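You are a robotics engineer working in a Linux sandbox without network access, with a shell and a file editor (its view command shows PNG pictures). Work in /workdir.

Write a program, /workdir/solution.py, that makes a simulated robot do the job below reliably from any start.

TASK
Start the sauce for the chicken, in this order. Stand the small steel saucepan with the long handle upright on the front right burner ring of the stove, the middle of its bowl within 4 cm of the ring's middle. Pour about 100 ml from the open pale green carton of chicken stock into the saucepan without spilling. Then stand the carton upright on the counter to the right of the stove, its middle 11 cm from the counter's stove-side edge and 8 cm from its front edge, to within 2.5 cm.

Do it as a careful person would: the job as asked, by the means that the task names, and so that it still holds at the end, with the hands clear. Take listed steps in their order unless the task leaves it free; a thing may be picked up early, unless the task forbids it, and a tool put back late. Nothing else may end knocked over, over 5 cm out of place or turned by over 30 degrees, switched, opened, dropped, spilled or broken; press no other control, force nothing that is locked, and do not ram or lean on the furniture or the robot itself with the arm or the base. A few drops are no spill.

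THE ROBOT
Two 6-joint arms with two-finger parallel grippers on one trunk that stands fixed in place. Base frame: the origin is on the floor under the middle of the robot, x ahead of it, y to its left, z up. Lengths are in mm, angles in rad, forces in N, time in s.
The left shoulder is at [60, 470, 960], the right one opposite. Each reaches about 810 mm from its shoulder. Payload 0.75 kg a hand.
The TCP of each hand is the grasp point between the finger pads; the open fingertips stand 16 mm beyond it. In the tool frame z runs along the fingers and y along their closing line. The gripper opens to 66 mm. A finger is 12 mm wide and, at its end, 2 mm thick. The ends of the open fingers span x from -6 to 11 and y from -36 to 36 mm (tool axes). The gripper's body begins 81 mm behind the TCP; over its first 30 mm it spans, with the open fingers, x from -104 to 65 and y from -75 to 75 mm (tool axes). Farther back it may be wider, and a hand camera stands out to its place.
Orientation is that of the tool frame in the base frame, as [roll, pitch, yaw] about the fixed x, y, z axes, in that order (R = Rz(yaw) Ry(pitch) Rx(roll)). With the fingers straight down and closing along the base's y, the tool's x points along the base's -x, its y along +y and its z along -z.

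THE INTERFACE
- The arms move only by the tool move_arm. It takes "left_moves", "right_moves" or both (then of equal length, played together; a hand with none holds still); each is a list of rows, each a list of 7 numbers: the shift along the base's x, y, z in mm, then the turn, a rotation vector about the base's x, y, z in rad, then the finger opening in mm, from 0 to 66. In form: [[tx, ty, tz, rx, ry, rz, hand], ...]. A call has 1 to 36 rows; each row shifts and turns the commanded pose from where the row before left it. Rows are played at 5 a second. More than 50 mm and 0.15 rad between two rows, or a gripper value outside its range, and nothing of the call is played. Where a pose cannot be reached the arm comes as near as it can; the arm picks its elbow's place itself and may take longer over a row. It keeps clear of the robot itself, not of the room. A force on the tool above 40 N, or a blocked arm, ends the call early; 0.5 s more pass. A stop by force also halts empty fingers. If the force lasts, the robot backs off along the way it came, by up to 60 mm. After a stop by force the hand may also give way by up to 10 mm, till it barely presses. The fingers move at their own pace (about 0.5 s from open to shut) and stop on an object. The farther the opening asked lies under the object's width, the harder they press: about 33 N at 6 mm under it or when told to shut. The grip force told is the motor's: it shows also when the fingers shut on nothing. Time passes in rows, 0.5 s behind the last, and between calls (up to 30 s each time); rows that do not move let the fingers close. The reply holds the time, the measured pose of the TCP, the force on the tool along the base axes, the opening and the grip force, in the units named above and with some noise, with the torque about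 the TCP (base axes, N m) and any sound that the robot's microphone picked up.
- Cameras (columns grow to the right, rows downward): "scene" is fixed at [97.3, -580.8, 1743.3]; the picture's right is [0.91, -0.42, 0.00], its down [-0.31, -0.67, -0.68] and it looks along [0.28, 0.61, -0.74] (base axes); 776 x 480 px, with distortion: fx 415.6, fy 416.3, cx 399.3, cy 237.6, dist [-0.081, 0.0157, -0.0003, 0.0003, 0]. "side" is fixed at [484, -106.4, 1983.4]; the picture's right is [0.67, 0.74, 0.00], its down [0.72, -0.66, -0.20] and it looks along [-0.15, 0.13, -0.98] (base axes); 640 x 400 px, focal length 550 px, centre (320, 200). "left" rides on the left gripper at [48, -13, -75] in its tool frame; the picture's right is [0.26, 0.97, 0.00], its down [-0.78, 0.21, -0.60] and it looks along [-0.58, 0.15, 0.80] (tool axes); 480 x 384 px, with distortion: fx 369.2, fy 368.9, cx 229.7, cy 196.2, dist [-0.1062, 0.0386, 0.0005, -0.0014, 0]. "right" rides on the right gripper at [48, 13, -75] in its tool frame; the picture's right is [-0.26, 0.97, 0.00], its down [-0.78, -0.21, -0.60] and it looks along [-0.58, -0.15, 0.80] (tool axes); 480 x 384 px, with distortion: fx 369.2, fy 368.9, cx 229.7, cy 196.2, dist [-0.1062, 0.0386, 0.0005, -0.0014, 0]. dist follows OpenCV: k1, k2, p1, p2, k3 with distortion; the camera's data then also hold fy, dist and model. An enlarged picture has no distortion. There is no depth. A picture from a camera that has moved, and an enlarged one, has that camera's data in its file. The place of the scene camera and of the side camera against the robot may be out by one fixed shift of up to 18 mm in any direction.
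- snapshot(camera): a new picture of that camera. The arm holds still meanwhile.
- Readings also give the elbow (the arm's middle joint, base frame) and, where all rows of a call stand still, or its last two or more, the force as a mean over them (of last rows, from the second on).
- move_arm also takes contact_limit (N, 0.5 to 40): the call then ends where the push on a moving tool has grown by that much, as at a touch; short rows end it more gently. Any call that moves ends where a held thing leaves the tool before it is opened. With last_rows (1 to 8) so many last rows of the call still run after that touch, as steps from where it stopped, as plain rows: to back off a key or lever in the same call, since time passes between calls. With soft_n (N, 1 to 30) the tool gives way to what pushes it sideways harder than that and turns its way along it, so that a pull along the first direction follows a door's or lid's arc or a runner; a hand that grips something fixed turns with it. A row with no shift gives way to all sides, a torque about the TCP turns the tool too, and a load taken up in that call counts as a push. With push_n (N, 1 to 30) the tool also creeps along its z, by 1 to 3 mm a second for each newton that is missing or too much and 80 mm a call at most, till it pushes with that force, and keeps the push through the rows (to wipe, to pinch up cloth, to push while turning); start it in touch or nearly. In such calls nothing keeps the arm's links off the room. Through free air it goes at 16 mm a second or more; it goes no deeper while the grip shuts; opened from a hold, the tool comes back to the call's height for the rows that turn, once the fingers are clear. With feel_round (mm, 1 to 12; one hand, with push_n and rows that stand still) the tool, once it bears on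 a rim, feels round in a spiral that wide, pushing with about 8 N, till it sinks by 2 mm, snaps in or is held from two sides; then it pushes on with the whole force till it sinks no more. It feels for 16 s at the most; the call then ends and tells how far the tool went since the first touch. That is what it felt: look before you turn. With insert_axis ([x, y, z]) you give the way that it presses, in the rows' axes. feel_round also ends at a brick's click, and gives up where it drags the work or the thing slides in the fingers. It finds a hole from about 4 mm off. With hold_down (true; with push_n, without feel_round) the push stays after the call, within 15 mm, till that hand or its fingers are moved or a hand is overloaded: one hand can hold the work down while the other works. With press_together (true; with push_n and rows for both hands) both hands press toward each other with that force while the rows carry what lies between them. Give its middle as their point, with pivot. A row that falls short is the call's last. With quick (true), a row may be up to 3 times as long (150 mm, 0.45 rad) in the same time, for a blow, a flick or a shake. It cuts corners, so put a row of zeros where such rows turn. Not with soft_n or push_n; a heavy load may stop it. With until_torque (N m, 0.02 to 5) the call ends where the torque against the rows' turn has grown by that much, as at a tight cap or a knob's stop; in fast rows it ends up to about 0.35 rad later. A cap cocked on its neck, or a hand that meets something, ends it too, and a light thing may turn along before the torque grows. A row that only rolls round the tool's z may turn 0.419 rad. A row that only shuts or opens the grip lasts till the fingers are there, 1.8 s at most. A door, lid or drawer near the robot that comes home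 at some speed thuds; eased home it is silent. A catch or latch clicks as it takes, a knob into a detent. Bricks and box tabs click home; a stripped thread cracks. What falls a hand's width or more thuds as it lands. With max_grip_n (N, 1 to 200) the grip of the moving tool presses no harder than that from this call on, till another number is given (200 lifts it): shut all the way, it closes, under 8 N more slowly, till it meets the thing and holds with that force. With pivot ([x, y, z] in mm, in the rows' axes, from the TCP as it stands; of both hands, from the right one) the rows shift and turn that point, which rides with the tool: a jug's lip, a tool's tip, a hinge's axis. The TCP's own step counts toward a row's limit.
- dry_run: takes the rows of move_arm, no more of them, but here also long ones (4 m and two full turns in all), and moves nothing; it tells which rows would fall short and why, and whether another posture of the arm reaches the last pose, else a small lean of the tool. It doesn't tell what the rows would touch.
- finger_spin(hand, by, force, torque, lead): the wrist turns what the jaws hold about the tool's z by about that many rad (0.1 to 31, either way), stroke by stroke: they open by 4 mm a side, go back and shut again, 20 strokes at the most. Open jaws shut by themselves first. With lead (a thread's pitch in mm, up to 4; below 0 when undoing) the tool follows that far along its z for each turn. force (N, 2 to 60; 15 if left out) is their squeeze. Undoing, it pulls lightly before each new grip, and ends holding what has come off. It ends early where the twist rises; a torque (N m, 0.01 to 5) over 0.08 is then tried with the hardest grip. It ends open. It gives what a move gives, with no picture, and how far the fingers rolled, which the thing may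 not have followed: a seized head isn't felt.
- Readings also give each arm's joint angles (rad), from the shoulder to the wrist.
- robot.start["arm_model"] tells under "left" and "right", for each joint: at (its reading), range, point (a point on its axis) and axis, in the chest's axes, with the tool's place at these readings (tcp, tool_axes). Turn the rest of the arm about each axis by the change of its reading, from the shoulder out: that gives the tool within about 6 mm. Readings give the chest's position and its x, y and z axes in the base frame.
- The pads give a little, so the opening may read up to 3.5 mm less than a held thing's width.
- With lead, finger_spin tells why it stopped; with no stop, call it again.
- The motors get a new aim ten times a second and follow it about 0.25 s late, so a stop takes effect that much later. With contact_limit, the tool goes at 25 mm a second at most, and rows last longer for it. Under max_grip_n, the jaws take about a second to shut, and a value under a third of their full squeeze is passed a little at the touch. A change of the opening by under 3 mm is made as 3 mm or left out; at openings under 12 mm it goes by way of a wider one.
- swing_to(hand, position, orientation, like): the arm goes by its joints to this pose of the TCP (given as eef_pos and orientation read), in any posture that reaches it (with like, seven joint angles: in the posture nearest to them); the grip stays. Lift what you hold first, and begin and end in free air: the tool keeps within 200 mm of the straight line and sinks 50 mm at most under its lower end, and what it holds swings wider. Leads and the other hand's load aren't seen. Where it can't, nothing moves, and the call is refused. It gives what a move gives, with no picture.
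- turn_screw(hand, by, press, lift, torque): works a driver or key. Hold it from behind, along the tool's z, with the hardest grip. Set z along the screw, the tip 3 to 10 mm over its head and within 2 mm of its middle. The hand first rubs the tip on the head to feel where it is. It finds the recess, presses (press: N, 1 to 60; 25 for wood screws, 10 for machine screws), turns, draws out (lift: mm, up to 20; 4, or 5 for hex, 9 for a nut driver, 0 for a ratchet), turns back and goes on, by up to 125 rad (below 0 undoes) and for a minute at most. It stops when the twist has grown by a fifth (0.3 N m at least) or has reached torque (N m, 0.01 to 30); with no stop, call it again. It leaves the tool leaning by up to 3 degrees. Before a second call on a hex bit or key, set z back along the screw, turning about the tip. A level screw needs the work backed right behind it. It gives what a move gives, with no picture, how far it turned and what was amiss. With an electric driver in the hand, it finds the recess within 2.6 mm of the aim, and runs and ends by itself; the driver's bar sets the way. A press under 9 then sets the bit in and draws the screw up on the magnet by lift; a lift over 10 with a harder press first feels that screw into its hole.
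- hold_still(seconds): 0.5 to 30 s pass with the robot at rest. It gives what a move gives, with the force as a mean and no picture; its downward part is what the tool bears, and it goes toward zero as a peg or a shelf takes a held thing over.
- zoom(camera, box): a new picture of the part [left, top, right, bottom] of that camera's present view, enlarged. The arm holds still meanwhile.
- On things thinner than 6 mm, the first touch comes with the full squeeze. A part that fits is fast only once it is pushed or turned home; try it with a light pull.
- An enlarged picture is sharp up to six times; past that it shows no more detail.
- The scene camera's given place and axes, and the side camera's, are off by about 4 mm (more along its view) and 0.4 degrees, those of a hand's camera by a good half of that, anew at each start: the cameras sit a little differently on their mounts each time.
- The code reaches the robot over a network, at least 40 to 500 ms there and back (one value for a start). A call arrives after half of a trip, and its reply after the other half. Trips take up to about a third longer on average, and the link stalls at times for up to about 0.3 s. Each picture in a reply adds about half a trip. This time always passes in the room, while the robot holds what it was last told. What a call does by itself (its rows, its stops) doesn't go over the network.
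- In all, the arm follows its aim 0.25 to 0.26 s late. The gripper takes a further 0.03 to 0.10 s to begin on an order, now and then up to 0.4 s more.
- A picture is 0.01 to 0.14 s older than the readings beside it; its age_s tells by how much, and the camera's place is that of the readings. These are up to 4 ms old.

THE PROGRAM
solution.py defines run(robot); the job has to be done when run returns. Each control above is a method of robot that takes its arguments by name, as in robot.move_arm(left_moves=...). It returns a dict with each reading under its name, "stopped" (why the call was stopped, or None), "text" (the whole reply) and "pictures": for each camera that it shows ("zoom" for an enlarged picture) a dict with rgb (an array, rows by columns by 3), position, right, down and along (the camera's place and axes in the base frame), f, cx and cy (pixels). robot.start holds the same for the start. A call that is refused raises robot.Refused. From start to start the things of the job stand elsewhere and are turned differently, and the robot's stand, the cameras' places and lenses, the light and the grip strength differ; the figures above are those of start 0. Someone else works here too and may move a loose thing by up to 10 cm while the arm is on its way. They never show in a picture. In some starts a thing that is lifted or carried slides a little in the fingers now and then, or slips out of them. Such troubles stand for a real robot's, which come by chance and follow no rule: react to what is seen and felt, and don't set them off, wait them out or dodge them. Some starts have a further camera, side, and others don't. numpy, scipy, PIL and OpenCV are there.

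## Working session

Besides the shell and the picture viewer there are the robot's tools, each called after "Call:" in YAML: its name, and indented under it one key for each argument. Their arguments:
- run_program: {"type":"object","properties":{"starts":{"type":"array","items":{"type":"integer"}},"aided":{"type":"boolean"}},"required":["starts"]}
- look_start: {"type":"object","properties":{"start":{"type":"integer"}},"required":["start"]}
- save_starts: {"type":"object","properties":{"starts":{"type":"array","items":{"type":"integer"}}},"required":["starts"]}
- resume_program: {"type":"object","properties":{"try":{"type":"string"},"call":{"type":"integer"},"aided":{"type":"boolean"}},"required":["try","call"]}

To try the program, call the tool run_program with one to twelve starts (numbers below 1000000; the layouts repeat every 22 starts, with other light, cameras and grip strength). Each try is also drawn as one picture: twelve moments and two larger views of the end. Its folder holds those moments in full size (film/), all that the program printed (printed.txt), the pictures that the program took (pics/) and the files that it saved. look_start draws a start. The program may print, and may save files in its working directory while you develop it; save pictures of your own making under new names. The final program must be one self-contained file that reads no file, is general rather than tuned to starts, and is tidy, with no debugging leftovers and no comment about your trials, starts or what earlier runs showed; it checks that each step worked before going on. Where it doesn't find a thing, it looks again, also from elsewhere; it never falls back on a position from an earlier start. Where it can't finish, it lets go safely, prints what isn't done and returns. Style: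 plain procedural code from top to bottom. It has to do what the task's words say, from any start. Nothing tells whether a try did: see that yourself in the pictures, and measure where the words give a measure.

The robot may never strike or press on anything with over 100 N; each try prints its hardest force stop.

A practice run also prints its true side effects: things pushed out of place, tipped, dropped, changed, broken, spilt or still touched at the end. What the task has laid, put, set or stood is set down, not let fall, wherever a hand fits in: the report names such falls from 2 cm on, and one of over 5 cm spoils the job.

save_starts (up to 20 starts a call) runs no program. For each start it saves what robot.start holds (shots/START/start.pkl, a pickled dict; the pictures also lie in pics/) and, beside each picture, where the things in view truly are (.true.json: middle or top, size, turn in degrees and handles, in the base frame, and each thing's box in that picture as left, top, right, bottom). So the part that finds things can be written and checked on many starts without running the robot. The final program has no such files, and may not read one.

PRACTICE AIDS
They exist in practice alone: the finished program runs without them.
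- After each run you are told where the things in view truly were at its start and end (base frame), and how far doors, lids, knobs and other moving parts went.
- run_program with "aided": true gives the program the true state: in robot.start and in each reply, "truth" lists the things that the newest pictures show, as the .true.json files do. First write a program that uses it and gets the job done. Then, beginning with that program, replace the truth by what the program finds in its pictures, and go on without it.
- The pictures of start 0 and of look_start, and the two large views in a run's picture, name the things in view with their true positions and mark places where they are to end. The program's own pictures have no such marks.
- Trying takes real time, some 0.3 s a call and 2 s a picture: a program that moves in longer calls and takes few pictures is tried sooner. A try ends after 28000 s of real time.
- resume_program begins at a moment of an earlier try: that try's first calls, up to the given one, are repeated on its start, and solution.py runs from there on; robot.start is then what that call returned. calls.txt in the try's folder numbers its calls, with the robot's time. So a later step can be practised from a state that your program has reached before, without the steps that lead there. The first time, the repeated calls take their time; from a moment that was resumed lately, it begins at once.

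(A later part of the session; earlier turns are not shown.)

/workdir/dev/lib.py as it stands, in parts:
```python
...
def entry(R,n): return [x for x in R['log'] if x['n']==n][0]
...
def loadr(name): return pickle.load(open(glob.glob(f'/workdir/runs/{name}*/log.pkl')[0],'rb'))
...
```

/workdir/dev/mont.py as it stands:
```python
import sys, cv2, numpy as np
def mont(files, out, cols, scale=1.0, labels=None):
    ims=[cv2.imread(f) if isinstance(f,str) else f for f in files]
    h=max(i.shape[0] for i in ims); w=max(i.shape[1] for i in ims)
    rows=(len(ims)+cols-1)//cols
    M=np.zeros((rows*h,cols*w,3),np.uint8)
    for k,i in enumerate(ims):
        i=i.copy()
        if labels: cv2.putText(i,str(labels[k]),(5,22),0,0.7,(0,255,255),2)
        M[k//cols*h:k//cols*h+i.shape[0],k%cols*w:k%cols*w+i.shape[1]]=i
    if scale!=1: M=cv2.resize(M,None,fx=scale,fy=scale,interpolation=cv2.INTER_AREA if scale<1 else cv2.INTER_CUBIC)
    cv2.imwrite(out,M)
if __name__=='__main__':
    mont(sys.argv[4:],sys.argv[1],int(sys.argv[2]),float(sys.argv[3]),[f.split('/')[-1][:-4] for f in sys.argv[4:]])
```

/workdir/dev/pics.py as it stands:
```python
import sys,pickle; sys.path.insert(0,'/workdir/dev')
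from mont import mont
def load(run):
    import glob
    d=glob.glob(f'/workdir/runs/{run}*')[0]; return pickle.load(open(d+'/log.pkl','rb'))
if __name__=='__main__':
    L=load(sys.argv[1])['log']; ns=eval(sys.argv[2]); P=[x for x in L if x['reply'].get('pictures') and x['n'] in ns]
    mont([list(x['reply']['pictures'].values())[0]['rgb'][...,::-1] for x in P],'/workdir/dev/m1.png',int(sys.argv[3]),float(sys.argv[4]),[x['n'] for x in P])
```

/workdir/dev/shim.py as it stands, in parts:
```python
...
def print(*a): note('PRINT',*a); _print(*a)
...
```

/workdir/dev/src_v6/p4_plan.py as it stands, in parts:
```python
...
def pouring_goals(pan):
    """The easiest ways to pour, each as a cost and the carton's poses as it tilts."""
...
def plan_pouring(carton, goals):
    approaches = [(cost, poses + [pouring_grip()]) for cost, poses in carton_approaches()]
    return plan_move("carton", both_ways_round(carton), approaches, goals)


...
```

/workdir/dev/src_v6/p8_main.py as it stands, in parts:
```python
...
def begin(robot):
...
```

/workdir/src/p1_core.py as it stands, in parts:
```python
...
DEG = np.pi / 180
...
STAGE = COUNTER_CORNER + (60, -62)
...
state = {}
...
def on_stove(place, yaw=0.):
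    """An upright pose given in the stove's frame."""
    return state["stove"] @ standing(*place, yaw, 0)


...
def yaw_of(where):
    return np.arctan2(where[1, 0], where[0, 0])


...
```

Call:
run_program:
  starts: [57,85,70,77,78,80,81,82,83,87,88,89]
  aided: true

```text
start 57: the program ran to its end; ended at 562 s after 407 calls; force stops 1, the hardest at 40 N; side effects: none; picture: runs/023_start57/film.png
truly, at the start (base frame, mm): small saucepan middle [523.0, 114.0, 962.0], turned -91.0 degrees; front right burner top [560.0, -50.0, 912.0], turned -90.0 degrees; stock carton middle [512.0, -281.0, 1002.0], turned -90.0 degrees; kitchen counter middle [756.0, -1350.0, 949.0], turned -90.0 degrees; carton cap middle [450.0, -200.0, 918.0], turned -90.0 degrees; egg middle [566.0, 631.0, 938.0], turned -100.0 degrees; egg middle [566.0, 686.0, 938.0], turned -102.0 degrees; egg dish middle [600.0, 650.0, 925.0], turned -90.0 degrees; espresso power button middle [639.0, -299.0, 1182.0], slid to -0.0 (shut 0.0, open 2.0); coffee button middle [639.0, -299.0, 1132.0], slid to -0.0 (shut 0.0, open 2.0); egg middle [639.0, 631.0, 938.0], turned -103.0 degrees
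truly, at the end (base frame, mm): small saucepan middle [486.0, -62.0, 962.0], turned -171.0 degrees; front right burner top [560.0, -50.0, 912.0], turned -90.0 degrees; stock carton middle [475.0, -374.0, 1002.0], turned 179.0 degrees; kitchen counter middle [756.0, -1350.0, 949.0], turned -90.0 degrees; chicken breast middle [392.0, -533.0, 929.0]; chicken breast middle [396.0, -665.0, 935.0]; chicken breast middle [504.0, -595.0, 935.0]; baking sheet middle [469.0, -674.0, 932.0], turned -73.0 degrees; carton cap middle [450.0, -200.0, 918.0], turned -90.0 degrees
truly, parts that move: espresso power button slides from 0 (shut) to 2 (open) mm: -0 at the start, -0 to -0 on the way, -0 at the end; coffee button slides from 0 (shut) to 2 (open) mm: -0 at the start, -0 to -0 on the way, -0 at the end; microwave stop button slides from 0 (shut) to 2 (open) mm: -0 at the start, -0 to -0 on the way, -0 at the end; microwave start button slides from 0 (shut) to 2 (open) mm: -0 at the start, -0 to -0 on the way, -0 at the end; stove light button slides from 0 (shut) to 2 (open) mm: -0 at the start, -0 to -0 on the way, -0 at the end; hot water knob turns from 0 (shut) to 90 (open) degrees: 0 at the start, 0 to 0 on the way, 0 at the end; microwave time dial turns from 0 (shut) to 300 (open) degrees: 0 at the start, 0 to 0 on the way, 0 at the end; oven timer dial turns from 0 (shut) to 300 (open) degrees: 0 at the start, 0 to 0 on the way, 0 at the end
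Done: about 97 ml are in the pan.

start 85: the program ran to its end; ended at 516 s after 405 calls; force stops 0; side effects: none; picture: runs/023_start85/film.png
truly, at the start (base frame, mm): small saucepan middle [527.0, 237.0, 962.0], turned -86.0 degrees; front right burner top [510.0, 100.0, 912.0], turned -90.0 degrees; stock carton middle [462.0, -131.0, 1002.0], turned -90.0 degrees; kitchen counter middle [706.0, -1200.0, 949.0], turned -90.0 degrees; chicken breast middle [346.0, -514.0, 935.0]; chicken breast middle [342.0, -383.0, 929.0]; baking sheet middle [419.0, -524.0, 932.0], turned -72.0 degrees; chicken breast middle [455.0, -445.0, 935.0]; grinder head middle [573.0, -427.0, 1051.0], turned to 0.0 degrees (shut 0.0, open 360.0); hot water knob middle [579.0, -348.0, 1173.0], turned to 0.0 degrees (shut 0.0, open 90.0); chicken breast middle [406.0, -657.0, 938.0]; chicken breast middle [501.0, -599.0, 936.0]; pepper grinder middle [573.0, -427.0, 975.0], turned -38.0 degrees; steel milk jug middle [552.0, -266.0, 998.0], turned -85.0 degrees; carton cap middle [400.0, -50.0, 918.0], turned -90.0 degrees; drip grid middle [567.0, -249.0, 955.0], turned -90.0 degrees
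truly, at the end (base frame, mm): small saucepan middle [433.0, 87.0, 962.0], turned -174.0 degrees; front right burner top [510.0, 100.0, 912.0], turned -90.0 degrees; stock carton middle [430.0, -219.0, 1002.0], turned 180.0 degrees; kitchen counter middle [706.0, -1200.0, 949.0], turned -90.0 degrees; chicken breast middle [346.0, -514.0, 935.0]; chicken breast middle [342.0, -383.0, 929.0]; baking sheet middle [419.0, -524.0, 932.0], turned -72.0 degrees; chicken breast middle [455.0, -445.0, 935.0]; chicken breast middle [406.0, -657.0, 938.0]; chicken breast middle [501.0, -599.0, 936.0]; grinder head middle [573.0, -427.0, 1051.0], turned to 0.0 degrees (shut 0.0, open 360.0); hot water knob middle [579.0, -348.0, 1173.0], turned to 0.0 degrees (shut 0.0, open 90.0); pepper grinder middle [573.0, -427.0, 975.0], turned -38.0 degrees
truly, parts that move: grinder head turns from 0 (shut) to 360 (open) degrees: 0 at the start, 0 to 0 on the way, 0 at the end; hot water knob turns from 0 (shut) to 90 (open) degrees: 0 at the start, 0 to 0 on the way, 0 at the end; coffee button slides from 0 (shut) to 2 (open) mm: -0 at the start, -0 to -0 on the way, -0 at the end; espresso power button slides from 0 (shut) to 2 (open) mm: -0 at the start, -0 to -0 on the way, -0 at the end; microwave stop button slides from 0 (shut) to 2 (open) mm: -0 at the start, -0 to -0 on the way, -0 at the end; microwave start button slides from 0 (shut) to 2 (open) mm: -0 at the start, -0 to -0 on the way, -0 at the end; stove light button slides from 0 (shut) to 2 (open) mm: -0 at the start, -0 to -0 on the way, -0 at the end; microwave time dial turns from 0 (shut) to 300 (open) degrees: 0 at the start, 0 to 0 on the way, 0 at the end
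Done: about 102 ml are in the pan.

start 70: the program ran to its end; ended at 491 s after 424 calls; force stops 0; side effects: none; picture: runs/023_start70/film.png
truly, at the start (base frame, mm): small saucepan middle [463.0, 432.0, 962.0], turned 92.0 degrees; front right burner top [510.0, 100.0, 912.0], turned -90.0 degrees; stock carton middle [462.0, -131.0, 1002.0], turned -90.0 degrees; kitchen counter middle [706.0, -1200.0, 949.0], turned -90.0 degrees; chicken breast middle [346.0, -514.0, 935.0]; chicken breast middle [342.0, -383.0, 929.0]; baking sheet middle [419.0, -524.0, 932.0], turned -72.0 degrees; chicken breast middle [455.0, -445.0, 935.0]; grinder head middle [573.0, -427.0, 1051.0], turned to 0.0 degrees (shut 0.0, open 360.0); chicken breast middle [406.0, -657.0, 938.0]; chicken breast middle [501.0, -599.0, 936.0]; pepper grinder middle [573.0, -427.0, 975.0], turned -38.0 degrees; steel milk jug middle [552.0, -266.0, 998.0], turned -85.0 degrees; carton cap middle [400.0, -50.0, 918.0], turned -90.0 degrees; drip grid middle [567.0, -249.0, 955.0], turned -90.0 degrees; drip tray middle [567.0, -249.0, 934.0], turned -90.0 degrees
truly, at the end (base frame, mm): small saucepan middle [480.0, 178.0, 962.0], turned 113.0 degrees; front right burner top [510.0, 100.0, 912.0], turned -90.0 degrees; stock carton middle [427.0, -221.0, 1002.0], turned 175.0 degrees; kitchen counter middle [706.0, -1200.0, 949.0], turned -90.0 degrees; chicken breast middle [346.0, -514.0, 935.0]; chicken breast middle [342.0, -383.0, 929.0]; baking sheet middle [419.0, -524.0, 932.0], turned -72.0 degrees; chicken breast middle [455.0, -445.0, 935.0]; chicken breast middle [406.0, -657.0, 938.0]; chicken breast middle [501.0, -599.0, 936.0]; grinder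 head middle [573.0, -427.0, 1051.0], turned to 0.0 degrees (shut 0.0, open 360.0); pepper grinder middle [573.0, -427.0, 975.0], turned -38.0 degrees
truly, parts that move: grinder head turns from 0 (shut) to 360 (open) degrees: 0 at the start, 0 to 0 on the way, 0 at the end; espresso power button slides from 0 (shut) to 2 (open) mm: -0 at the start, -0 to -0 on the way, -0 at the end; microwave start button slides from 0 (shut) to 2 (open) mm: -0 at the start, -0 to -0 on the way, -0 at the end; microwave stop button slides from 0 (shut) to 2 (open) mm: -0 at the start, -0 to -0 on the way, -0 at the end; stove light button slides from 0 (shut) to 2 (open) mm: -0 at the start, -0 to -0 on the way, -0 at the end; microwave time dial turns from 0 (shut) to 300 (open) degrees: 0 at the start, 0 to 0 on the way, 0 at the end; coffee button slides from 0 (shut) to 2 (open) mm: -0 at the start, -0 to -0 on the way, -0 at the end; microwave door turns from 0 (shut) to 92 (open) degrees: 0 at the start, 0 to 0 on the way, 0 at the end
Done: about 97 ml are in the pan.

start 77: the program ran to its end; ended at 1761 s after 1378 calls; force stops 0; side effects: none; picture: runs/023_start77/film.png
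truly, at the start (base frame, mm): small saucepan middle [472.0, 323.0, 962.0], turned 90.0 degrees; front right burner top [510.0, 100.0, 912.0], turned -90.0 degrees; stock carton middle [462.0, -131.0, 1002.0], turned -90.0 degrees; kitchen counter middle [706.0, -1200.0, 949.0], turned -90.0 degrees; chicken breast middle [346.0, -514.0, 935.0]; chicken breast middle [342.0, -383.0, 929.0]; baking sheet middle [419.0, -524.0, 932.0], turned -72.0 degrees; chicken breast middle [455.0, -445.0, 935.0]; grinder head middle [573.0, -427.0, 1051.0], turned to 0.0 degrees (shut 0.0, open 360.0); hot water knob middle [579.0, -348.0, 1173.0], turned to 0.0 degrees (shut 0.0, open 90.0); chicken breast middle [406.0, -657.0, 938.0]; chicken breast middle [501.0, -599.0, 936.0]; pepper grinder middle [573.0, -427.0, 975.0], turned -38.0 degrees; steel milk jug middle [552.0, -266.0, 998.0], turned -85.0 degrees; carton cap middle [400.0, -50.0, 918.0], turned -90.0 degrees; drip grid middle [567.0, -249.0, 955.0], turned -90.0 degrees
truly, at the end (base frame, mm): small saucepan middle [479.0, 170.0, 962.0], turned 111.0 degrees; front right burner top [510.0, 100.0, 912.0], turned -90.0 degrees; stock carton middle [412.0, -161.0, 1002.0], turned -161.0 degrees; kitchen counter middle [706.0, -1200.0, 949.0], turned -90.0 degrees; coffee button middle [589.0, -149.0, 1132.0], slid to -0.0 (shut 0.0, open 2.0); espresso power button middle [589.0, -149.0, 1182.0], slid to -0.0 (shut 0.0, open 2.0); steel milk jug middle [552.0, -266.0, 998.0], turned -85.0 degrees; carton cap middle [400.0, -50.0, 918.0], turned -90.0 degrees; drip grid middle [567.0, -249.0, 955.0], turned -90.0 degrees; hot water knob middle [579.0, -348.0, 1173.0], turned to 0.0 degrees (shut 0.0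, open 90.0); drip tray middle [567.0, -249.0, 934.0], turned -90.0 degrees; chicken breast middle [342.0, -383.0, 929.0]; grinder head middle [573.0, -427.0, 1051.0], turned to 0.0 degrees (shut 0.0, open 360.0); chicken breast middle [455.0, -445.0, 935.0]; pepper grinder middle [573.0, -427.0, 975.0], turned -38.0 degrees; espresso machine middle [770.0, -249.0, 1086.0], turned -90.0 degrees
truly, parts that move: grinder head turns from 0 (shut) to 360 (open) degrees: 0 at the start, 0 to 0 on the way, 0 at the end; hot water knob turns from 0 (shut) to 90 (open) degrees: 0 at the start, 0 to 0 on the way, 0 at the end; coffee button slides from 0 (shut) to 2 (open) mm: -0 at the start, -0 to -0 on the way, -0 at the end; espresso power button slides from 0 (shut) to 2 (open) mm: -0 at the start, -0 to -0 on the way, -0 at the end; microwave start button slides from 0 (shut) to 2 (open) mm: -0 at the start, -0 to -0 on the way, -0 at the end; microwave stop button slides from 0 (shut) to 2 (open) mm: -0 at the start, -0 to -0 on the way, -0 at the end; stove light button slides from 0 (shut) to 2 (open) mm: -0 at the start, -0 to -0 on the way, -0 at the end; microwave time dial turns from 0 (shut) to 300 (open) degrees: 0 at the start, 0 to 0 on the way, 0 at the end
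Trouble: the carton has slid down in the fingers.
Not done: pour the stock; stand the carton in its place

start 78: the program ran to its end; ended at 509 s after 411 calls; force stops 0; side effects: none; picture: runs/023_start78/film.png
truly, at the start (base frame, mm): small saucepan middle [433.0, 375.0, 962.0], turned 94.0 degrees; front right burner top [510.0, 100.0, 912.0], turned -90.0 degrees; stock carton middle [462.0, -131.0, 1002.0], turned -90.0 degrees; kitchen counter middle [706.0, -1200.0, 949.0], turned -90.0 degrees; chicken breast middle [346.0, -514.0, 935.0]; chicken breast middle [342.0, -383.0, 929.0]; baking sheet middle [419.0, -524.0, 932.0], turned -72.0 degrees; chicken breast middle [455.0, -445.0, 935.0]; grinder head middle [573.0, -427.0, 1051.0], turned to 0.0 degrees (shut 0.0, open 360.0); hot water knob middle [579.0, -348.0, 1173.0], turned to 0.0 degrees (shut 0.0, open 90.0); chicken breast middle [406.0, -657.0, 938.0]; chicken breast middle [501.0, -599.0, 936.0]; pepper grinder middle [573.0, -427.0, 975.0], turned -38.0 degrees; steel milk jug middle [552.0, -266.0, 998.0], turned -85.0 degrees; carton cap middle [400.0, -50.0, 918.0], turned -90.0 degrees; drip grid middle [567.0, -249.0, 955.0], turned -90.0 degrees
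truly, at the end (base frame, mm): small saucepan middle [486.0, 178.0, 962.0], turned 111.0 degrees; front right burner top [510.0, 100.0, 912.0], turned -90.0 degrees; stock carton middle [432.0, -204.0, 1002.0], turned 180.0 degrees; kitchen counter middle [706.0, -1200.0, 949.0], turned -90.0 degrees; chicken breast middle [346.0, -514.0, 935.0]; chicken breast middle [342.0, -383.0, 929.0]; baking sheet middle [419.0, -524.0, 932.0], turned -72.0 degrees; chicken breast middle [455.0, -445.0, 935.0]; chicken breast middle [406.0, -657.0, 938.0]; chicken breast middle [501.0, -599.0, 936.0]; grinder head middle [573.0, -427.0, 1051.0], turned to 0.0 degrees (shut 0.0, open 360.0); hot water knob middle [579.0, -348.0, 1173.0], turned to 0.0 degrees (shut 0.0, open 90.0); pepper grinder middle [573.0, -427.0, 975.0], turned -38.0 degrees
truly, parts that move: grinder head turns from 0 (shut) to 360 (open) degrees: 0 at the start, 0 to 0 on the way, 0 at the end; hot water knob turns from 0 (shut) to 90 (open) degrees: 0 at the start, 0 to 0 on the way, 0 at the end; espresso power button slides from 0 (shut) to 2 (open) mm: -0 at the start, -0 to -0 on the way, -0 at the end; microwave stop button slides from 0 (shut) to 2 (open) mm: -0 at the start, -0 to -0 on the way, -0 at the end; stove light button slides from 0 (shut) to 2 (open) mm: -0 at the start, -0 to -0 on the way, -0 at the end; microwave start button slides from 0 (shut) to 2 (open) mm: -0 at the start, -0 to -0 on the way, -0 at the end; microwave time dial turns from 0 (shut) to 300 (open) degrees: 0 at the start, 0 to 0 on the way, 0 at the end; baking drawer slides from 0 (shut) to 420 (open) mm: 0 at the start, 0 to 0 on the way, 0 at the end
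Done: about 101 ml are in the pan.

start 80: the program ran to its end; ended at 636 s after 502 calls; force stops 1, the hardest at 40 N; side effects: none; picture: runs/023_start80/film.png
truly, at the start (base frame, mm): small saucepan middle [478.0, 144.0, 962.0], turned -94.0 degrees; front right burner top [560.0, -50.0, 912.0], turned -90.0 degrees; stock carton middle [512.0, -281.0, 1002.0], turned -90.0 degrees; kitchen counter middle [756.0, -1350.0, 949.0], turned -90.0 degrees; chicken breast middle [392.0, -533.0, 929.0]; chicken breast middle [396.0, -664.0, 935.0]; chicken breast middle [505.0, -595.0, 935.0]; hot water knob middle [629.0, -498.0, 1173.0], turned to 0.0 degrees (shut 0.0, open 90.0); steel milk jug middle [602.0, -416.0, 998.0], turned -85.0 degrees; baking sheet middle [469.0, -674.0, 932.0], turned -72.0 degrees; grinder head middle [623.0, -577.0, 1051.0], turned to 0.0 degrees (shut 0.0, open 360.0); egg middle [566.0, 631.0, 938.0], turned -100.0 degrees; espresso power button middle [639.0, -299.0, 1182.0], slid to -0.0 (shut 0.0, open 2.0); coffee button middle [639.0, -299.0, 1132.0], slid to -0.0 (shut 0.0, open 2.0); pepper grinder middle [623.0, -577.0, 975.0], turned -38.0 degrees; carton cap middle [450.0, -200.0, 918.0], turned -90.0 degrees
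truly, at the end (base frame, mm): small saucepan middle [484.0, -39.0, 962.0], turned 172.0 degrees; front right burner top [560.0, -50.0, 912.0], turned -90.0 degrees; stock carton middle [477.0, -367.0, 1002.0], turned 178.0 degrees; kitchen counter middle [756.0, -1350.0, 949.0], turned -90.0 degrees; chicken breast middle [392.0, -533.0, 929.0]; chicken breast middle [396.0, -664.0, 935.0]; chicken breast middle [505.0, -595.0, 935.0]; baking sheet middle [469.0, -674.0, 932.0], turned -72.0 degrees; carton cap middle [450.0, -200.0, 918.0], turned -90.0 degrees
truly, parts that move: hot water knob turns from 0 (shut) to 90 (open) degrees: 0 at the start, 0 to 0 on the way, 0 at the end; grinder head turns from 0 (shut) to 360 (open) degrees: 0 at the start, 0 to 0 on the way, 0 at the end; espresso power button slides from 0 (shut) to 2 (open) mm: -0 at the start, -0 to -0 on the way, -0 at the end; coffee button slides from 0 (shut) to 2 (open) mm: -0 at the start, -0 to -0 on the way, -0 at the end; microwave stop button slides from 0 (shut) to 2 (open) mm: -0 at the start, -0 to -0 on the way, -0 at the end; microwave start button slides from 0 (shut) to 2 (open) mm: -0 at the start, -0 to -0 on the way, -0 at the end; stove light button slides from 0 (shut) to 2 (open) mm: -0 at the start, -0 to -0 on the way, -0 at the end; microwave time dial turns from 0 (shut) to 300 (open) degrees: 0 at the start, 0 to 0 on the way, 0 at the end
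Trouble: the pan met something on its way.
Trouble: the carton has slid down in the fingers.
Done: about 96 ml are in the pan.

start 81: the program ran to its end; ended at 703 s after 489 calls; force stops 0; side effects: none; picture: runs/023_start81/film.png
truly, at the start (base frame, mm): small saucepan middle [556.0, 66.0, 962.0], turned 85.0 degrees; front right burner top [560.0, -150.0, 912.0], turned -90.0 degrees; stock carton middle [512.0, -381.0, 1002.0], turned -90.0 degrees; kitchen counter middle [756.0, -1450.0, 949.0], turned -90.0 degrees; carton cap middle [450.0, -300.0, 918.0], turned -90.0 degrees; egg middle [566.0, 531.0, 938.0], turned -100.0 degrees; espresso power button middle [639.0, -399.0, 1182.0], slid to -0.0 (shut 0.0, open 2.0); egg middle [566.0, 586.0, 938.0], turned -102.0 degrees; coffee button middle [639.0, -399.0, 1132.0], slid to -0.0 (shut 0.0, open 2.0); egg dish middle [600.0, 550.0, 925.0], turned -90.0 degrees; egg middle [639.0, 531.0, 938.0], turned -103.0 degrees; oil bottle stopper middle [625.0, 730.0, 1197.0], turned -50.0 degrees; egg middle [639.0, 586.0, 938.0], turned -104.0 degrees; microwave stop button middle [637.0, -263.0, 1464.0], slid to -0.0 (shut 0.0, open 2.0); stove light button middle [637.0, -310.0, 1464.0], slid to -0.0 (shut 0.0, open 2.0); steel milk jug middle [602.0, -516.0, 998.0], turned -85.0 degrees
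truly, at the end (base frame, mm): small saucepan middle [524.0, -69.0, 962.0], turned 111.0 degrees; front right burner top [560.0, -150.0, 912.0], turned -90.0 degrees; stock carton middle [477.0, -470.0, 1002.0], turned 177.0 degrees; kitchen counter middle [756.0, -1450.0, 949.0], turned -90.0 degrees; chicken breast middle [392.0, -633.0, 929.0]; carton cap middle [450.0, -300.0, 918.0], turned -90.0 degrees; chicken breast middle [396.0, -765.0, 935.0]; egg middle [566.0, 531.0, 938.0], turned -100.0 degrees
truly, parts that move: espresso power button slides from 0 (shut) to 2 (open) mm: -0 at the start, -0 to -0 on the way, -0 at the end; coffee button slides from 0 (shut) to 2 (open) mm: -0 at the start, -0 to -0 on the way, -0 at the end; microwave stop button slides from 0 (shut) to 2 (open) mm: -0 at the start, -0 to -0 on the way, -0 at the end; stove light button slides from 0 (shut) to 2 (open) mm: -0 at the start, -0 to -0 on the way, -0 at the end; microwave start button slides from 0 (shut) to 2 (open) mm: -0 at the start, -0 to -0 on the way, -0 at the end; hot water knob turns from 0 (shut) to 90 (open) degrees: 0 at the start, 0 to 0 on the way, 0 at the end; microwave time dial turns from 0 (shut) to 300 (open) degrees: 0 at the start, 0 to 0 on the way, 0 at the end; microwave door turns from 0 (shut) to 92 (open) degrees: 0 at the start, 0 to 0 on the way, 0 at the end
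Done: about 97 ml are in the pan.

start 82: the program ran to its end; ended at 637 s after 410 calls; force stops 0; side effects: none; picture: runs/023_start82/film.png
truly, at the start (base frame, mm): small saucepan middle [454.0, 339.0, 962.0], turned 176.0 degrees; front right burner top [510.0, 100.0, 912.0], turned -90.0 degrees; stock carton middle [462.0, -131.0, 1002.0], turned -90.0 degrees; kitchen counter middle [706.0, -1200.0, 949.0], turned -90.0 degrees; chicken breast middle [346.0, -514.0, 935.0]; chicken breast middle [342.0, -383.0, 929.0]; baking sheet middle [419.0, -524.0, 932.0], turned -72.0 degrees; chicken breast middle [455.0, -445.0, 935.0]; grinder head middle [573.0, -427.0, 1051.0], turned to 0.0 degrees (shut 0.0, open 360.0); hot water knob middle [579.0, -348.0, 1173.0], turned to 0.0 degrees (shut 0.0, open 90.0); chicken breast middle [406.0, -657.0, 938.0]; chicken breast middle [501.0, -599.0, 936.0]; pepper grinder middle [573.0, -427.0, 975.0], turned -38.0 degrees; steel milk jug middle [552.0, -266.0, 998.0], turned -85.0 degrees; carton cap middle [400.0, -50.0, 918.0], turned -90.0 degrees; drip grid middle [567.0, -249.0, 955.0], turned -90.0 degrees
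truly, at the end (base frame, mm): small saucepan middle [482.0, 178.0, 962.0], turned 104.0 degrees; front right burner top [510.0, 100.0, 912.0], turned -90.0 degrees; stock carton middle [434.0, -202.0, 1002.0], turned -178.0 degrees; kitchen counter middle [706.0, -1200.0, 949.0], turned -90.0 degrees; chicken breast middle [346.0, -514.0, 935.0]; chicken breast middle [342.0, -383.0, 929.0]; baking sheet middle [419.0, -524.0, 932.0], turned -72.0 degrees; chicken breast middle [455.0, -445.0, 935.0]; chicken breast middle [406.0, -657.0, 938.0]; chicken breast middle [501.0, -599.0, 936.0]; grinder head middle [573.0, -427.0, 1051.0], turned to 0.0 degrees (shut 0.0, open 360.0); hot water knob middle [579.0, -348.0, 1173.0], turned to 0.0 degrees (shut 0.0, open 90.0); pepper grinder middle [573.0, -427.0, 975.0], turned -38.0 degrees
truly, parts that move: grinder head turns from 0 (shut) to 360 (open) degrees: 0 at the start, 0 to 0 on the way, 0 at the end; hot water knob turns from 0 (shut) to 90 (open) degrees: 0 at the start, 0 to 0 on the way, 0 at the end; espresso power button slides from 0 (shut) to 2 (open) mm: -0 at the start, -0 to -0 on the way, -0 at the end; microwave start button slides from 0 (shut) to 2 (open) mm: -0 at the start, -0 to -0 on the way, -0 at the end; microwave stop button slides from 0 (shut) to 2 (open) mm: -0 at the start, -0 to -0 on the way, -0 at the end; stove light button slides from 0 (shut) to 2 (open) mm: -0 at the start, -0 to -0 on the way, -0 at the end; microwave time dial turns from 0 (shut) to 300 (open) degrees: 0 at the start, 0 to 0 on the way, 0 at the end; oven door turns from 0 (shut) to 88 (open) degrees: -0 at the start, -0 to -0 on the way, -0 at the end
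Done: about 105 ml are in the pan.

start 83: the program ran to its end; ended at 603 s after 405 calls; force stops 0; side effects: none; picture: runs/023_start83/film.png
truly, at the start (base frame, mm): small saucepan middle [551.0, 297.0, 962.0], turned 95.0 degrees; front right burner top [560.0, 50.0, 912.0], turned -90.0 degrees; stock carton middle [512.0, -181.0, 1002.0], turned -90.0 degrees; kitchen counter middle [756.0, -1250.0, 949.0], turned -90.0 degrees; chicken breast middle [392.0, -433.0, 929.0]; chicken breast middle [396.0, -564.0, 935.0]; chicken breast middle [505.0, -495.0, 935.0]; baking sheet middle [469.0, -574.0, 932.0], turned -72.0 degrees; hot water knob middle [629.0, -398.0, 1173.0], turned to 0.0 degrees (shut 0.0, open 90.0); grinder head middle [623.0, -477.0, 1051.0], turned to 0.0 degrees (shut 0.0, open 360.0); chicken breast middle [456.0, -707.0, 938.0]; pepper grinder middle [623.0, -477.0, 975.0], turned -38.0 degrees; chicken breast middle [551.0, -649.0, 936.0]; steel milk jug middle [602.0, -316.0, 998.0], turned -85.0 degrees; drip grid middle [617.0, -299.0, 955.0], turned -90.0 degrees; egg middle [566.0, 731.0, 938.0], turned -100.0 degrees
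truly, at the end (base frame, mm): small saucepan middle [533.0, 132.0, 962.0], turned 112.0 degrees; front right burner top [560.0, 50.0, 912.0], turned -90.0 degrees; stock carton middle [474.0, -256.0, 1002.0], turned -179.0 degrees; kitchen counter middle [756.0, -1250.0, 949.0], turned -90.0 degrees; chicken breast middle [392.0, -433.0, 929.0]; chicken breast middle [396.0, -564.0, 935.0]; baking sheet middle [469.0, -574.0, 932.0], turned -72.0 degrees; chicken breast middle [505.0, -495.0, 935.0]; chicken breast middle [456.0, -707.0, 938.0]
truly, parts that move: hot water knob turns from 0 (shut) to 90 (open) degrees: 0 at the start, 0 to 0 on the way, 0 at the end; grinder head turns from 0 (shut) to 360 (open) degrees: 0 at the start, 0 to 0 on the way, 0 at the end; microwave start button slides from 0 (shut) to 2 (open) mm: -0 at the start, -0 to -0 on the way, -0 at the end; microwave stop button slides from 0 (shut) to 2 (open) mm: -0 at the start, -0 to -0 on the way, -0 at the end; stove light button slides from 0 (shut) to 2 (open) mm: -0 at the start, -0 to -0 on the way, -0 at the end; microwave time dial turns from 0 (shut) to 300 (open) degrees: 0 at the start, 0 to 0 on the way, 0 at the end; oven temperature dial turns from 0 (shut) to 300 (open) degrees: 0 at the start, 0 to 0 on the way, 0 at the end; back left burner knob turns from 0 (shut) to 250 (open) degrees: 0 at the start, 0 to 0 on the way, 0 at the end
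Done: about 101 ml are in the pan.

start 87: the program ran to its end; ended at 617 s after 385 calls; force stops 0; side effects: none; picture: runs/023_start87/film.png
truly, at the start (base frame, mm): small saucepan middle [413.0, 332.0, 962.0], turned 88.0 degrees; front right burner top [510.0, 100.0, 912.0], turned -90.0 degrees; stock carton middle [462.0, -131.0, 1002.0], turned -90.0 degrees; kitchen counter middle [706.0, -1200.0, 949.0], turned -90.0 degrees; chicken breast middle [346.0, -514.0, 935.0]; chicken breast middle [342.0, -383.0, 929.0]; baking sheet middle [419.0, -524.0, 932.0], turned -72.0 degrees; chicken breast middle [455.0, -445.0, 935.0]; grinder head middle [573.0, -427.0, 1051.0], turned to 0.0 degrees (shut 0.0, open 360.0); chicken breast middle [406.0, -657.0, 938.0]; chicken breast middle [501.0, -599.0, 936.0]; pepper grinder middle [573.0, -427.0, 975.0], turned -38.0 degrees; steel milk jug middle [552.0, -266.0, 998.0], turned -85.0 degrees; carton cap middle [400.0, -50.0, 918.0], turned -90.0 degrees; drip grid middle [567.0, -249.0, 955.0], turned -90.0 degrees; drip tray middle [567.0, -249.0, 934.0], turned -90.0 degrees
truly, at the end (base frame, mm): small saucepan middle [494.0, 160.0, 962.0], turned 110.0 degrees; front right burner top [510.0, 100.0, 912.0], turned -90.0 degrees; stock carton middle [429.0, -207.0, 1002.0], turned -179.0 degrees; kitchen counter middle [706.0, -1200.0, 949.0], turned -90.0 degrees; chicken breast middle [346.0, -514.0, 935.0]; chicken breast middle [342.0, -383.0, 929.0]; baking sheet middle [419.0, -524.0, 932.0], turned -72.0 degrees; chicken breast middle [455.0, -445.0, 935.0]; chicken breast middle [406.0, -657.0, 938.0]; chicken breast middle [501.0, -599.0, 936.0];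 grinder head middle [573.0, -427.0, 1051.0], turned to 0.0 degrees (shut 0.0, open 360.0); pepper grinder middle [573.0, -427.0, 975.0], turned -38.0 degrees
truly, parts that move: grinder head turns from 0 (shut) to 360 (open) degrees: 0 at the start, 0 to 0 on the way, 0 at the end; microwave start button slides from 0 (shut) to 2 (open) mm: -0 at the start, -0 to -0 on the way, -0 at the end; microwave stop button slides from 0 (shut) to 2 (open) mm: -0 at the start, -0 to -0 on the way, -0 at the end; stove light button slides from 0 (shut) to 2 (open) mm: -0 at the start, -0 to -0 on the way, -0 at the end; microwave time dial turns from 0 (shut) to 300 (open) degrees: 0 at the start, 0 to 0 on the way, 0 at the end; oven door turns from 0 (shut) to 88 (open) degrees: -0 at the start, -0 to -0 on the way, -0 at the end; coffee button slides from 0 (shut) to 2 (open) mm: -0 at the start, -0 to -0 on the way, -0 at the end; espresso power button slides from 0 (shut) to 2 (open) mm: -0 at the start, -0 to -0 on the way, -0 at the end
Done: about 99 ml are in the pan.

start 88: the program ran to its end; ended at 494 s after 402 calls; force stops 0; side effects: none; picture: runs/023_start88/film.png
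truly, at the start (base frame, mm): small saucepan middle [491.0, 181.0, 962.0], turned -87.0 degrees; front right burner top [510.0, 100.0, 912.0], turned -90.0 degrees; stock carton middle [462.0, -131.0, 1002.0], turned -90.0 degrees; kitchen counter middle [706.0, -1200.0, 949.0], turned -90.0 degrees; chicken breast middle [346.0, -514.0, 935.0]; chicken breast middle [342.0, -383.0, 929.0]; baking sheet middle [419.0, -524.0, 932.0], turned -72.0 degrees; chicken breast middle [455.0, -445.0, 935.0]; grinder head middle [573.0, -427.0, 1051.0], turned to 0.0 degrees (shut 0.0, open 360.0); hot water knob middle [579.0, -348.0, 1173.0], turned to 0.0 degrees (shut 0.0, open 90.0); chicken breast middle [406.0, -657.0, 938.0]; chicken breast middle [501.0, -599.0, 936.0]; pepper grinder middle [573.0, -427.0, 975.0], turned -38.0 degrees; steel milk jug middle [552.0, -266.0, 998.0], turned -85.0 degrees; carton cap middle [400.0, -50.0, 918.0], turned -90.0 degrees; drip grid middle [567.0, -249.0, 955.0], turned -90.0 degrees
truly, at the end (base frame, mm): small saucepan middle [431.0, 84.0, 962.0], turned -176.0 degrees; front right burner top [510.0, 100.0, 912.0], turned -90.0 degrees; stock carton middle [430.0, -218.0, 1002.0], turned -179.0 degrees; kitchen counter middle [706.0, -1200.0, 949.0], turned -90.0 degrees; chicken breast middle [346.0, -514.0, 935.0]; chicken breast middle [342.0, -383.0, 929.0]; baking sheet middle [419.0, -524.0, 932.0], turned -72.0 degrees; chicken breast middle [455.0, -445.0, 935.0]; chicken breast middle [406.0, -657.0, 938.0]; chicken breast middle [501.0, -599.0, 936.0]; grinder head middle [573.0, -427.0, 1051.0], turned to 0.0 degrees (shut 0.0, open 360.0); hot water knob middle [579.0, -348.0, 1173.0], turned to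 0.0 degrees (shut 0.0, open 90.0); pepper grinder middle [573.0, -427.0, 975.0], turned -38.0 degrees
truly, parts that move: grinder head turns from 0 (shut) to 360 (open) degrees: 0 at the start, 0 to 0 on the way, 0 at the end; hot water knob turns from 0 (shut) to 90 (open) degrees: 0 at the start, 0 to 0 on the way, 0 at the end; espresso power button slides from 0 (shut) to 2 (open) mm: -0 at the start, -0 to -0 on the way, -0 at the end; coffee button slides from 0 (shut) to 2 (open) mm: -0 at the start, -0 to -0 on the way, -0 at the end; microwave stop button slides from 0 (shut) to 2 (open) mm: -0 at the start, -0 to -0 on the way, -0 at the end; microwave start button slides from 0 (shut) to 2 (open) mm: -0 at the start, -0 to -0 on the way, -0 at the end; stove light button slides from 0 (shut) to 2 (open) mm: -0 at the start, -0 to -0 on the way, -0 at the end; microwave time dial turns from 0 (shut) to 300 (open) degrees: 0 at the start, 0 to 0 on the way, 0 at the end
Done: about 94 ml are in the pan.

start 89: the program ran to its end; ended at 715 s after 441 calls; force stops 0; side effects: none; picture: runs/023_start89/film.png
truly, at the start (base frame, mm): small saucepan middle [508.0, 104.0, 962.0], turned -91.0 degrees; front right burner top [610.0, 0.0, 912.0], turned -90.0 degrees; stock carton middle [562.0, -231.0, 1002.0], turned -90.0 degrees; kitchen counter middle [806.0, -1300.0, 949.0], turned -90.0 degrees; chicken breast middle [442.0, -483.0, 929.0]; chicken breast middle [446.0, -614.0, 935.0]; chicken breast middle [555.0, -545.0, 935.0]; baking sheet middle [519.0, -624.0, 932.0], turned -72.0 degrees; hot water knob middle [679.0, -448.0, 1173.0], turned to 0.0 degrees (shut 0.0, open 90.0); grinder head middle [673.0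, -527.0, 1051.0], turned to 0.0 degrees (shut 0.0, open 360.0); steel milk jug middle [652.0, -366.0, 998.0], turned -85.0 degrees; chicken breast middle [506.0, -757.0, 938.0]; pepper grinder middle [673.0, -527.0, 975.0], turned -38.0 degrees; egg middle [616.0, 681.0, 938.0], turned -100.0 degrees; chicken breast middle [601.0, -699.0, 936.0]; drip grid middle [667.0, -349.0, 955.0], turned -90.0 degrees
truly, at the end (base frame, mm): small saucepan middle [540.0, -33.0, 962.0], turned -175.0 degrees; front right burner top [610.0, 0.0, 912.0], turned -90.0 degrees; stock carton middle [528.0, -310.0, 1002.0], turned 178.0 degrees; kitchen counter middle [806.0, -1300.0, 949.0], turned -90.0 degrees; chicken breast middle [442.0, -483.0, 929.0]; chicken breast middle [446.0, -614.0, 935.0]; baking sheet middle [519.0, -624.0, 932.0], turned -72.0 degrees; chicken breast middle [555.0, -545.0, 935.0]
truly, parts that move: hot water knob turns from 0 (shut) to 90 (open) degrees: 0 at the start, 0 to 0 on the way, 0 at the end; grinder head turns from 0 (shut) to 360 (open) degrees: 0 at the start, 0 to 0 on the way, 0 at the end; coffee button slides from 0 (shut) to 2 (open) mm: -0 at the start, -0 to -0 on the way, -0 at the end; espresso power button slides from 0 (shut) to 2 (open) mm: -0 at the start, -0 to -0 on the way, -0 at the end; microwave stop button slides from 0 (shut) to 2 (open) mm: -0 at the start, -0 to -0 on the way, -0 at the end; stove light button slides from 0 (shut) to 2 (open) mm: -0 at the start, -0 to -0 on the way, -0 at the end; microwave time dial turns from 0 (shut) to 300 (open) degrees: 0 at the start, 0 to 0 on the way, 0 at the end; oven door turns from 0 (shut) to 88 (open) degrees: -0 at the start, -0 to -0 on the way, -0 at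 the end
Trouble: the carton has slid down in the fingers.
Done: about 108 ml are in the pan.
```

```bash
cd /workdir; grep -v "fit_\|line_up\|FOUND pan" runs/023_start77/notes.txt | cut -c1-150 | head -44; grep -h AUDIT runs/023_*/notes.txt | cut -c1-50
```

```text
0    calibrate_right_camera right finger at [-2.4 -2.  -0.1] -0.0 [-0.3  0.1  0.2] sh 0.76
8    take_bearings right ring err [  5.3 -10.6   2. ] -0.0 [-1.7 -4.7  0.5] sh 0.86
12    take_bearings right ring err [ 11.4 -13.5  -3.7] -0.0 [-1.6 -4.6  2.6] sh 0.83
15 STOVE [518.3  88. ] [510. 100.]
22 FOUND carton [ -47.2 -227.9] 87 true [ -48. -231.]
22 TAKE pan left cost 0.1 [-0.7  0.  -0.7] [121.5   0.  178.1] [-0.7  0.  -0.7] to yaw 110
42   held [119.8   0.9  60.6] 14.6 bias [-9.2  2.6]
58   down from [ 0.8 -2.1 33.2] to [ 6.5 -4.3 26.3] tilt 2.0
71 FOUND carton [ -47.2 -227.9] 87 true [ -48. -231.]
71 TAKE carton right cost 4.3 [ 0.4  0.  -0.9] [-40.  30. 217.] [ 0.4  0.  -0.9] to yaw 15
91   held [  7.9   1.7 144. ] 56.6 bias [-9.6  1.4]
118   down from [ -99.6 -262.8   27.2] to [-100.8 -263.6   -0. ] tilt 1.1
131 FOUND carton [ -91.1 -256.2] 21 true [ -93. -260.]
131 TAKE carton right cost 2.5 [ 0.6  0.  -0.8] [-40.  30. 217.] [ 0.6  0.  -0.8] to yaw 15
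152   held [  9.6  -1.4 133.2] 56.6 bias [-8.1 -0.7]
154   SLID 30.5 at tilt 0
154 PRINT Trouble: the carton has slid down in the fingers.
157   down from [ -90.1 -256.5    0.9] to [ -87.7 -255.3    0.7] tilt 1.5
170 FOUND carton [ -83.9 -253.8] 26 true [ -85. -257.]
170 TAKE carton right cost 2.5 [ 0.6  0.  -0.8] [-40.  30. 217.] [ 0.6  0.  -0.8] to yaw 15
194   held [  9.   -0.7 132.1] 56.6 bias [-8.1  0.1]
217   down from [ -99.8 -259.8   26.9] to [ -97.4 -261.6   -1.3] tilt 1.7
230 FOUND carton [-101.8 -259.5] 21 true [-104. -263.]
230 TAKE carton right cost 2.5 [ 0.6  0.  -0.8] [-40.  30. 217.] [ 0.6  0.  -0.8] to yaw 15
249   held [ 10.9  -0.9 134.6] 56.6 bias [-8.4 -0.6]
271   down from [ -99.4 -262.3   26.5] to [ -93.9 -257.9   -0.9] tilt 1.8
284 FOUND carton [ -98.2 -258.2] 21 true [-100. -261.]
284 TAKE carton right cost 2.5 [ 0.6  0.  -0.8] [-40.  30. 217.] [ 0.6  0.  -0.8] to yaw 15
302   held [  9.   -0.9 133.3] 56.6 bias [-8.3 -0.3]
325   down from [-100.8 -263.5   28. ] to [ -96.9 -261.2   -0.6] tilt 1.8
338 FOUND carton [-100.9 -261.1] 21 true [-103. -265.]
338 TAKE carton right cost 2.5 [ 0.6  0.  -0.8] [-40.  30. 217.] [ 0.6  0.  -0.8] to yaw 15
361   held [ 11.1  -0.4 132.1] 56.6 bias [-8.4 -0.7]
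381   down from [-101.6 -263.3   26.4] to [ -92.1 -258.4    4.7] tilt 2.0
394 FOUND carton [ -95.8 -256.9] 21 true [ -98. -260.]
394 TAKE carton right cost 2.5 [ 0.6  0.  -0.8] [-40.  30. 217.] [ 0.6  0.  -0.8] to yaw 15
415   held [ 10.1  -0.4 132.4] 56.6 bias [-8.2 -0.7]
438   down from [-101.5 -264.    25.9] to [ -97.4 -261.5   -1. ] tilt 1.9
451 FOUND carton [-101.7 -261. ] 21 true [-104. -264.]
451 TAKE carton right cost 2.4 [ 0.6  0.  -0.8] [-40.  30. 217.] [ 0.6  0.  -0.8] to yaw 15
476   held [  9.3  -1.8 132.9] 56.6 bias [-8.3 -0.8]
497   down from [ -98.7 -261.8   29.3] to [ -92.6 -259.1   -1.1] tilt 2.3
510 FOUND carton [ -98.7 -260.5] 21 true [-100. -264.]
510 TAKE carton right cost 2.4 [ 0.6  0.  -0.8] [-40.  30. 217.] [ 0.6  0.  -0.8] to yaw 15
364 AUDIT level 12.2 0.21 est 97 fill 302.92518035
379 AUDIT level 11.6 0.20 est 97 fill 250.81023171
369 AUDIT level 12.8 0.25 est 101 fill 251.0982215
458 AUDIT level 12.0 0.23 est 96 fill 260.26516748
387 AUDIT level 12.4 0.27 est 97 fill 237.60181241
368 AUDIT level 11.6 0.17 est 105 fill 327.3922640
363 AUDIT level 12.2 0.30 est 101 fill 318.2698704
360 AUDIT level 12.4 0.28 est 102 fill 279.7352523
345 AUDIT level 10.6 0.22 est 99 fill 329.66970797
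357 AUDIT level 12.0 0.19 est 94 fill 291.77503737
398 AUDIT level 11.6 0.18 est 108 fill 308.3596774
```

```bash
cd /workdir && export OMP_NUM_THREADS=1 && cat > dev/t63.py <<'EOF'
exec(open('/workdir/dev/lib.py').read())
R=loadr('023_start77'); x=entry(R,232)
class Rb: start=R['start']
begin(Rb); state.update(x['st']); state['reading']=x['reading']
S=state['stove'][:2,3]; print(state['pan'][:2,3]-S,yaw_of(state['pan'])/DEG,state['carton'][:2,3]-S,yaw_of(state['carton'])/DEG)
goals=pouring_goals(state['pan']); print([(round(c,1),round(yaw_of(p[0])/DEG),np.round(p[0][:2,3]-S)) for c,p in goals])
for yaw in range(-15,40,5):
    out=[]
    for d in ((0,0),(10,0),(-10,0),(0,10),(0,-10)):
        p=plan_pouring(on_stove(STAGE+d,yaw*DEG),goals); out.append(None if p is None else round(p['cost'],1))
    print(yaw,out,flush=True)
EOF
time python3 dev/t63.py
```

```text
[-2.35 -7.55] 110.73756864065291 [-101.84 -259.52] 20.743429367957702
[(np.float64(1.5), 12, array([  16., -153.])), (np.float64(1.5), 18, array([  31., -150.])), (np.float64(1.6), 6, array([   1., -154.])), (1.6, 6, array([ -12., -165.])), (np.float64(1.8), 24, array([  46., -146.]))]
-15 [np.float64(2.5), np.float64(2.5), np.float64(2.6), np.float64(2.6), np.float64(2.5)]
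-10 [np.float64(2.5), np.float64(2.4), np.float64(2.6), np.float64(2.6), np.float64(2.5)]
-5 [np.float64(2.5), np.float64(2.4), np.float64(2.6), np.float64(2.6), np.float64(2.5)]
0 [np.float64(2.5), np.float64(2.4), np.float64(2.5), np.float64(2.6), np.float64(2.4)]
5 [np.float64(2.5), np.float64(2.4), np.float64(2.5), np.float64(2.5), np.float64(2.4)]
10 [np.float64(2.5), np.float64(2.4), np.float64(2.5), np.float64(2.5), np.float64(2.4)]
15 [np.float64(2.4), np.float64(2.4), np.float64(2.5), np.float64(2.5), np.float64(2.4)]
20 [np.float64(2.8), None, np.float64(2.9), np.float64(2.8), None]
25 [None, None, None, None, None]
30 [None, None, None, None, None]
35 [None, None, None, None, None]
real	0m40.387s
user	0m39.936s
sys	0m0.208s
```

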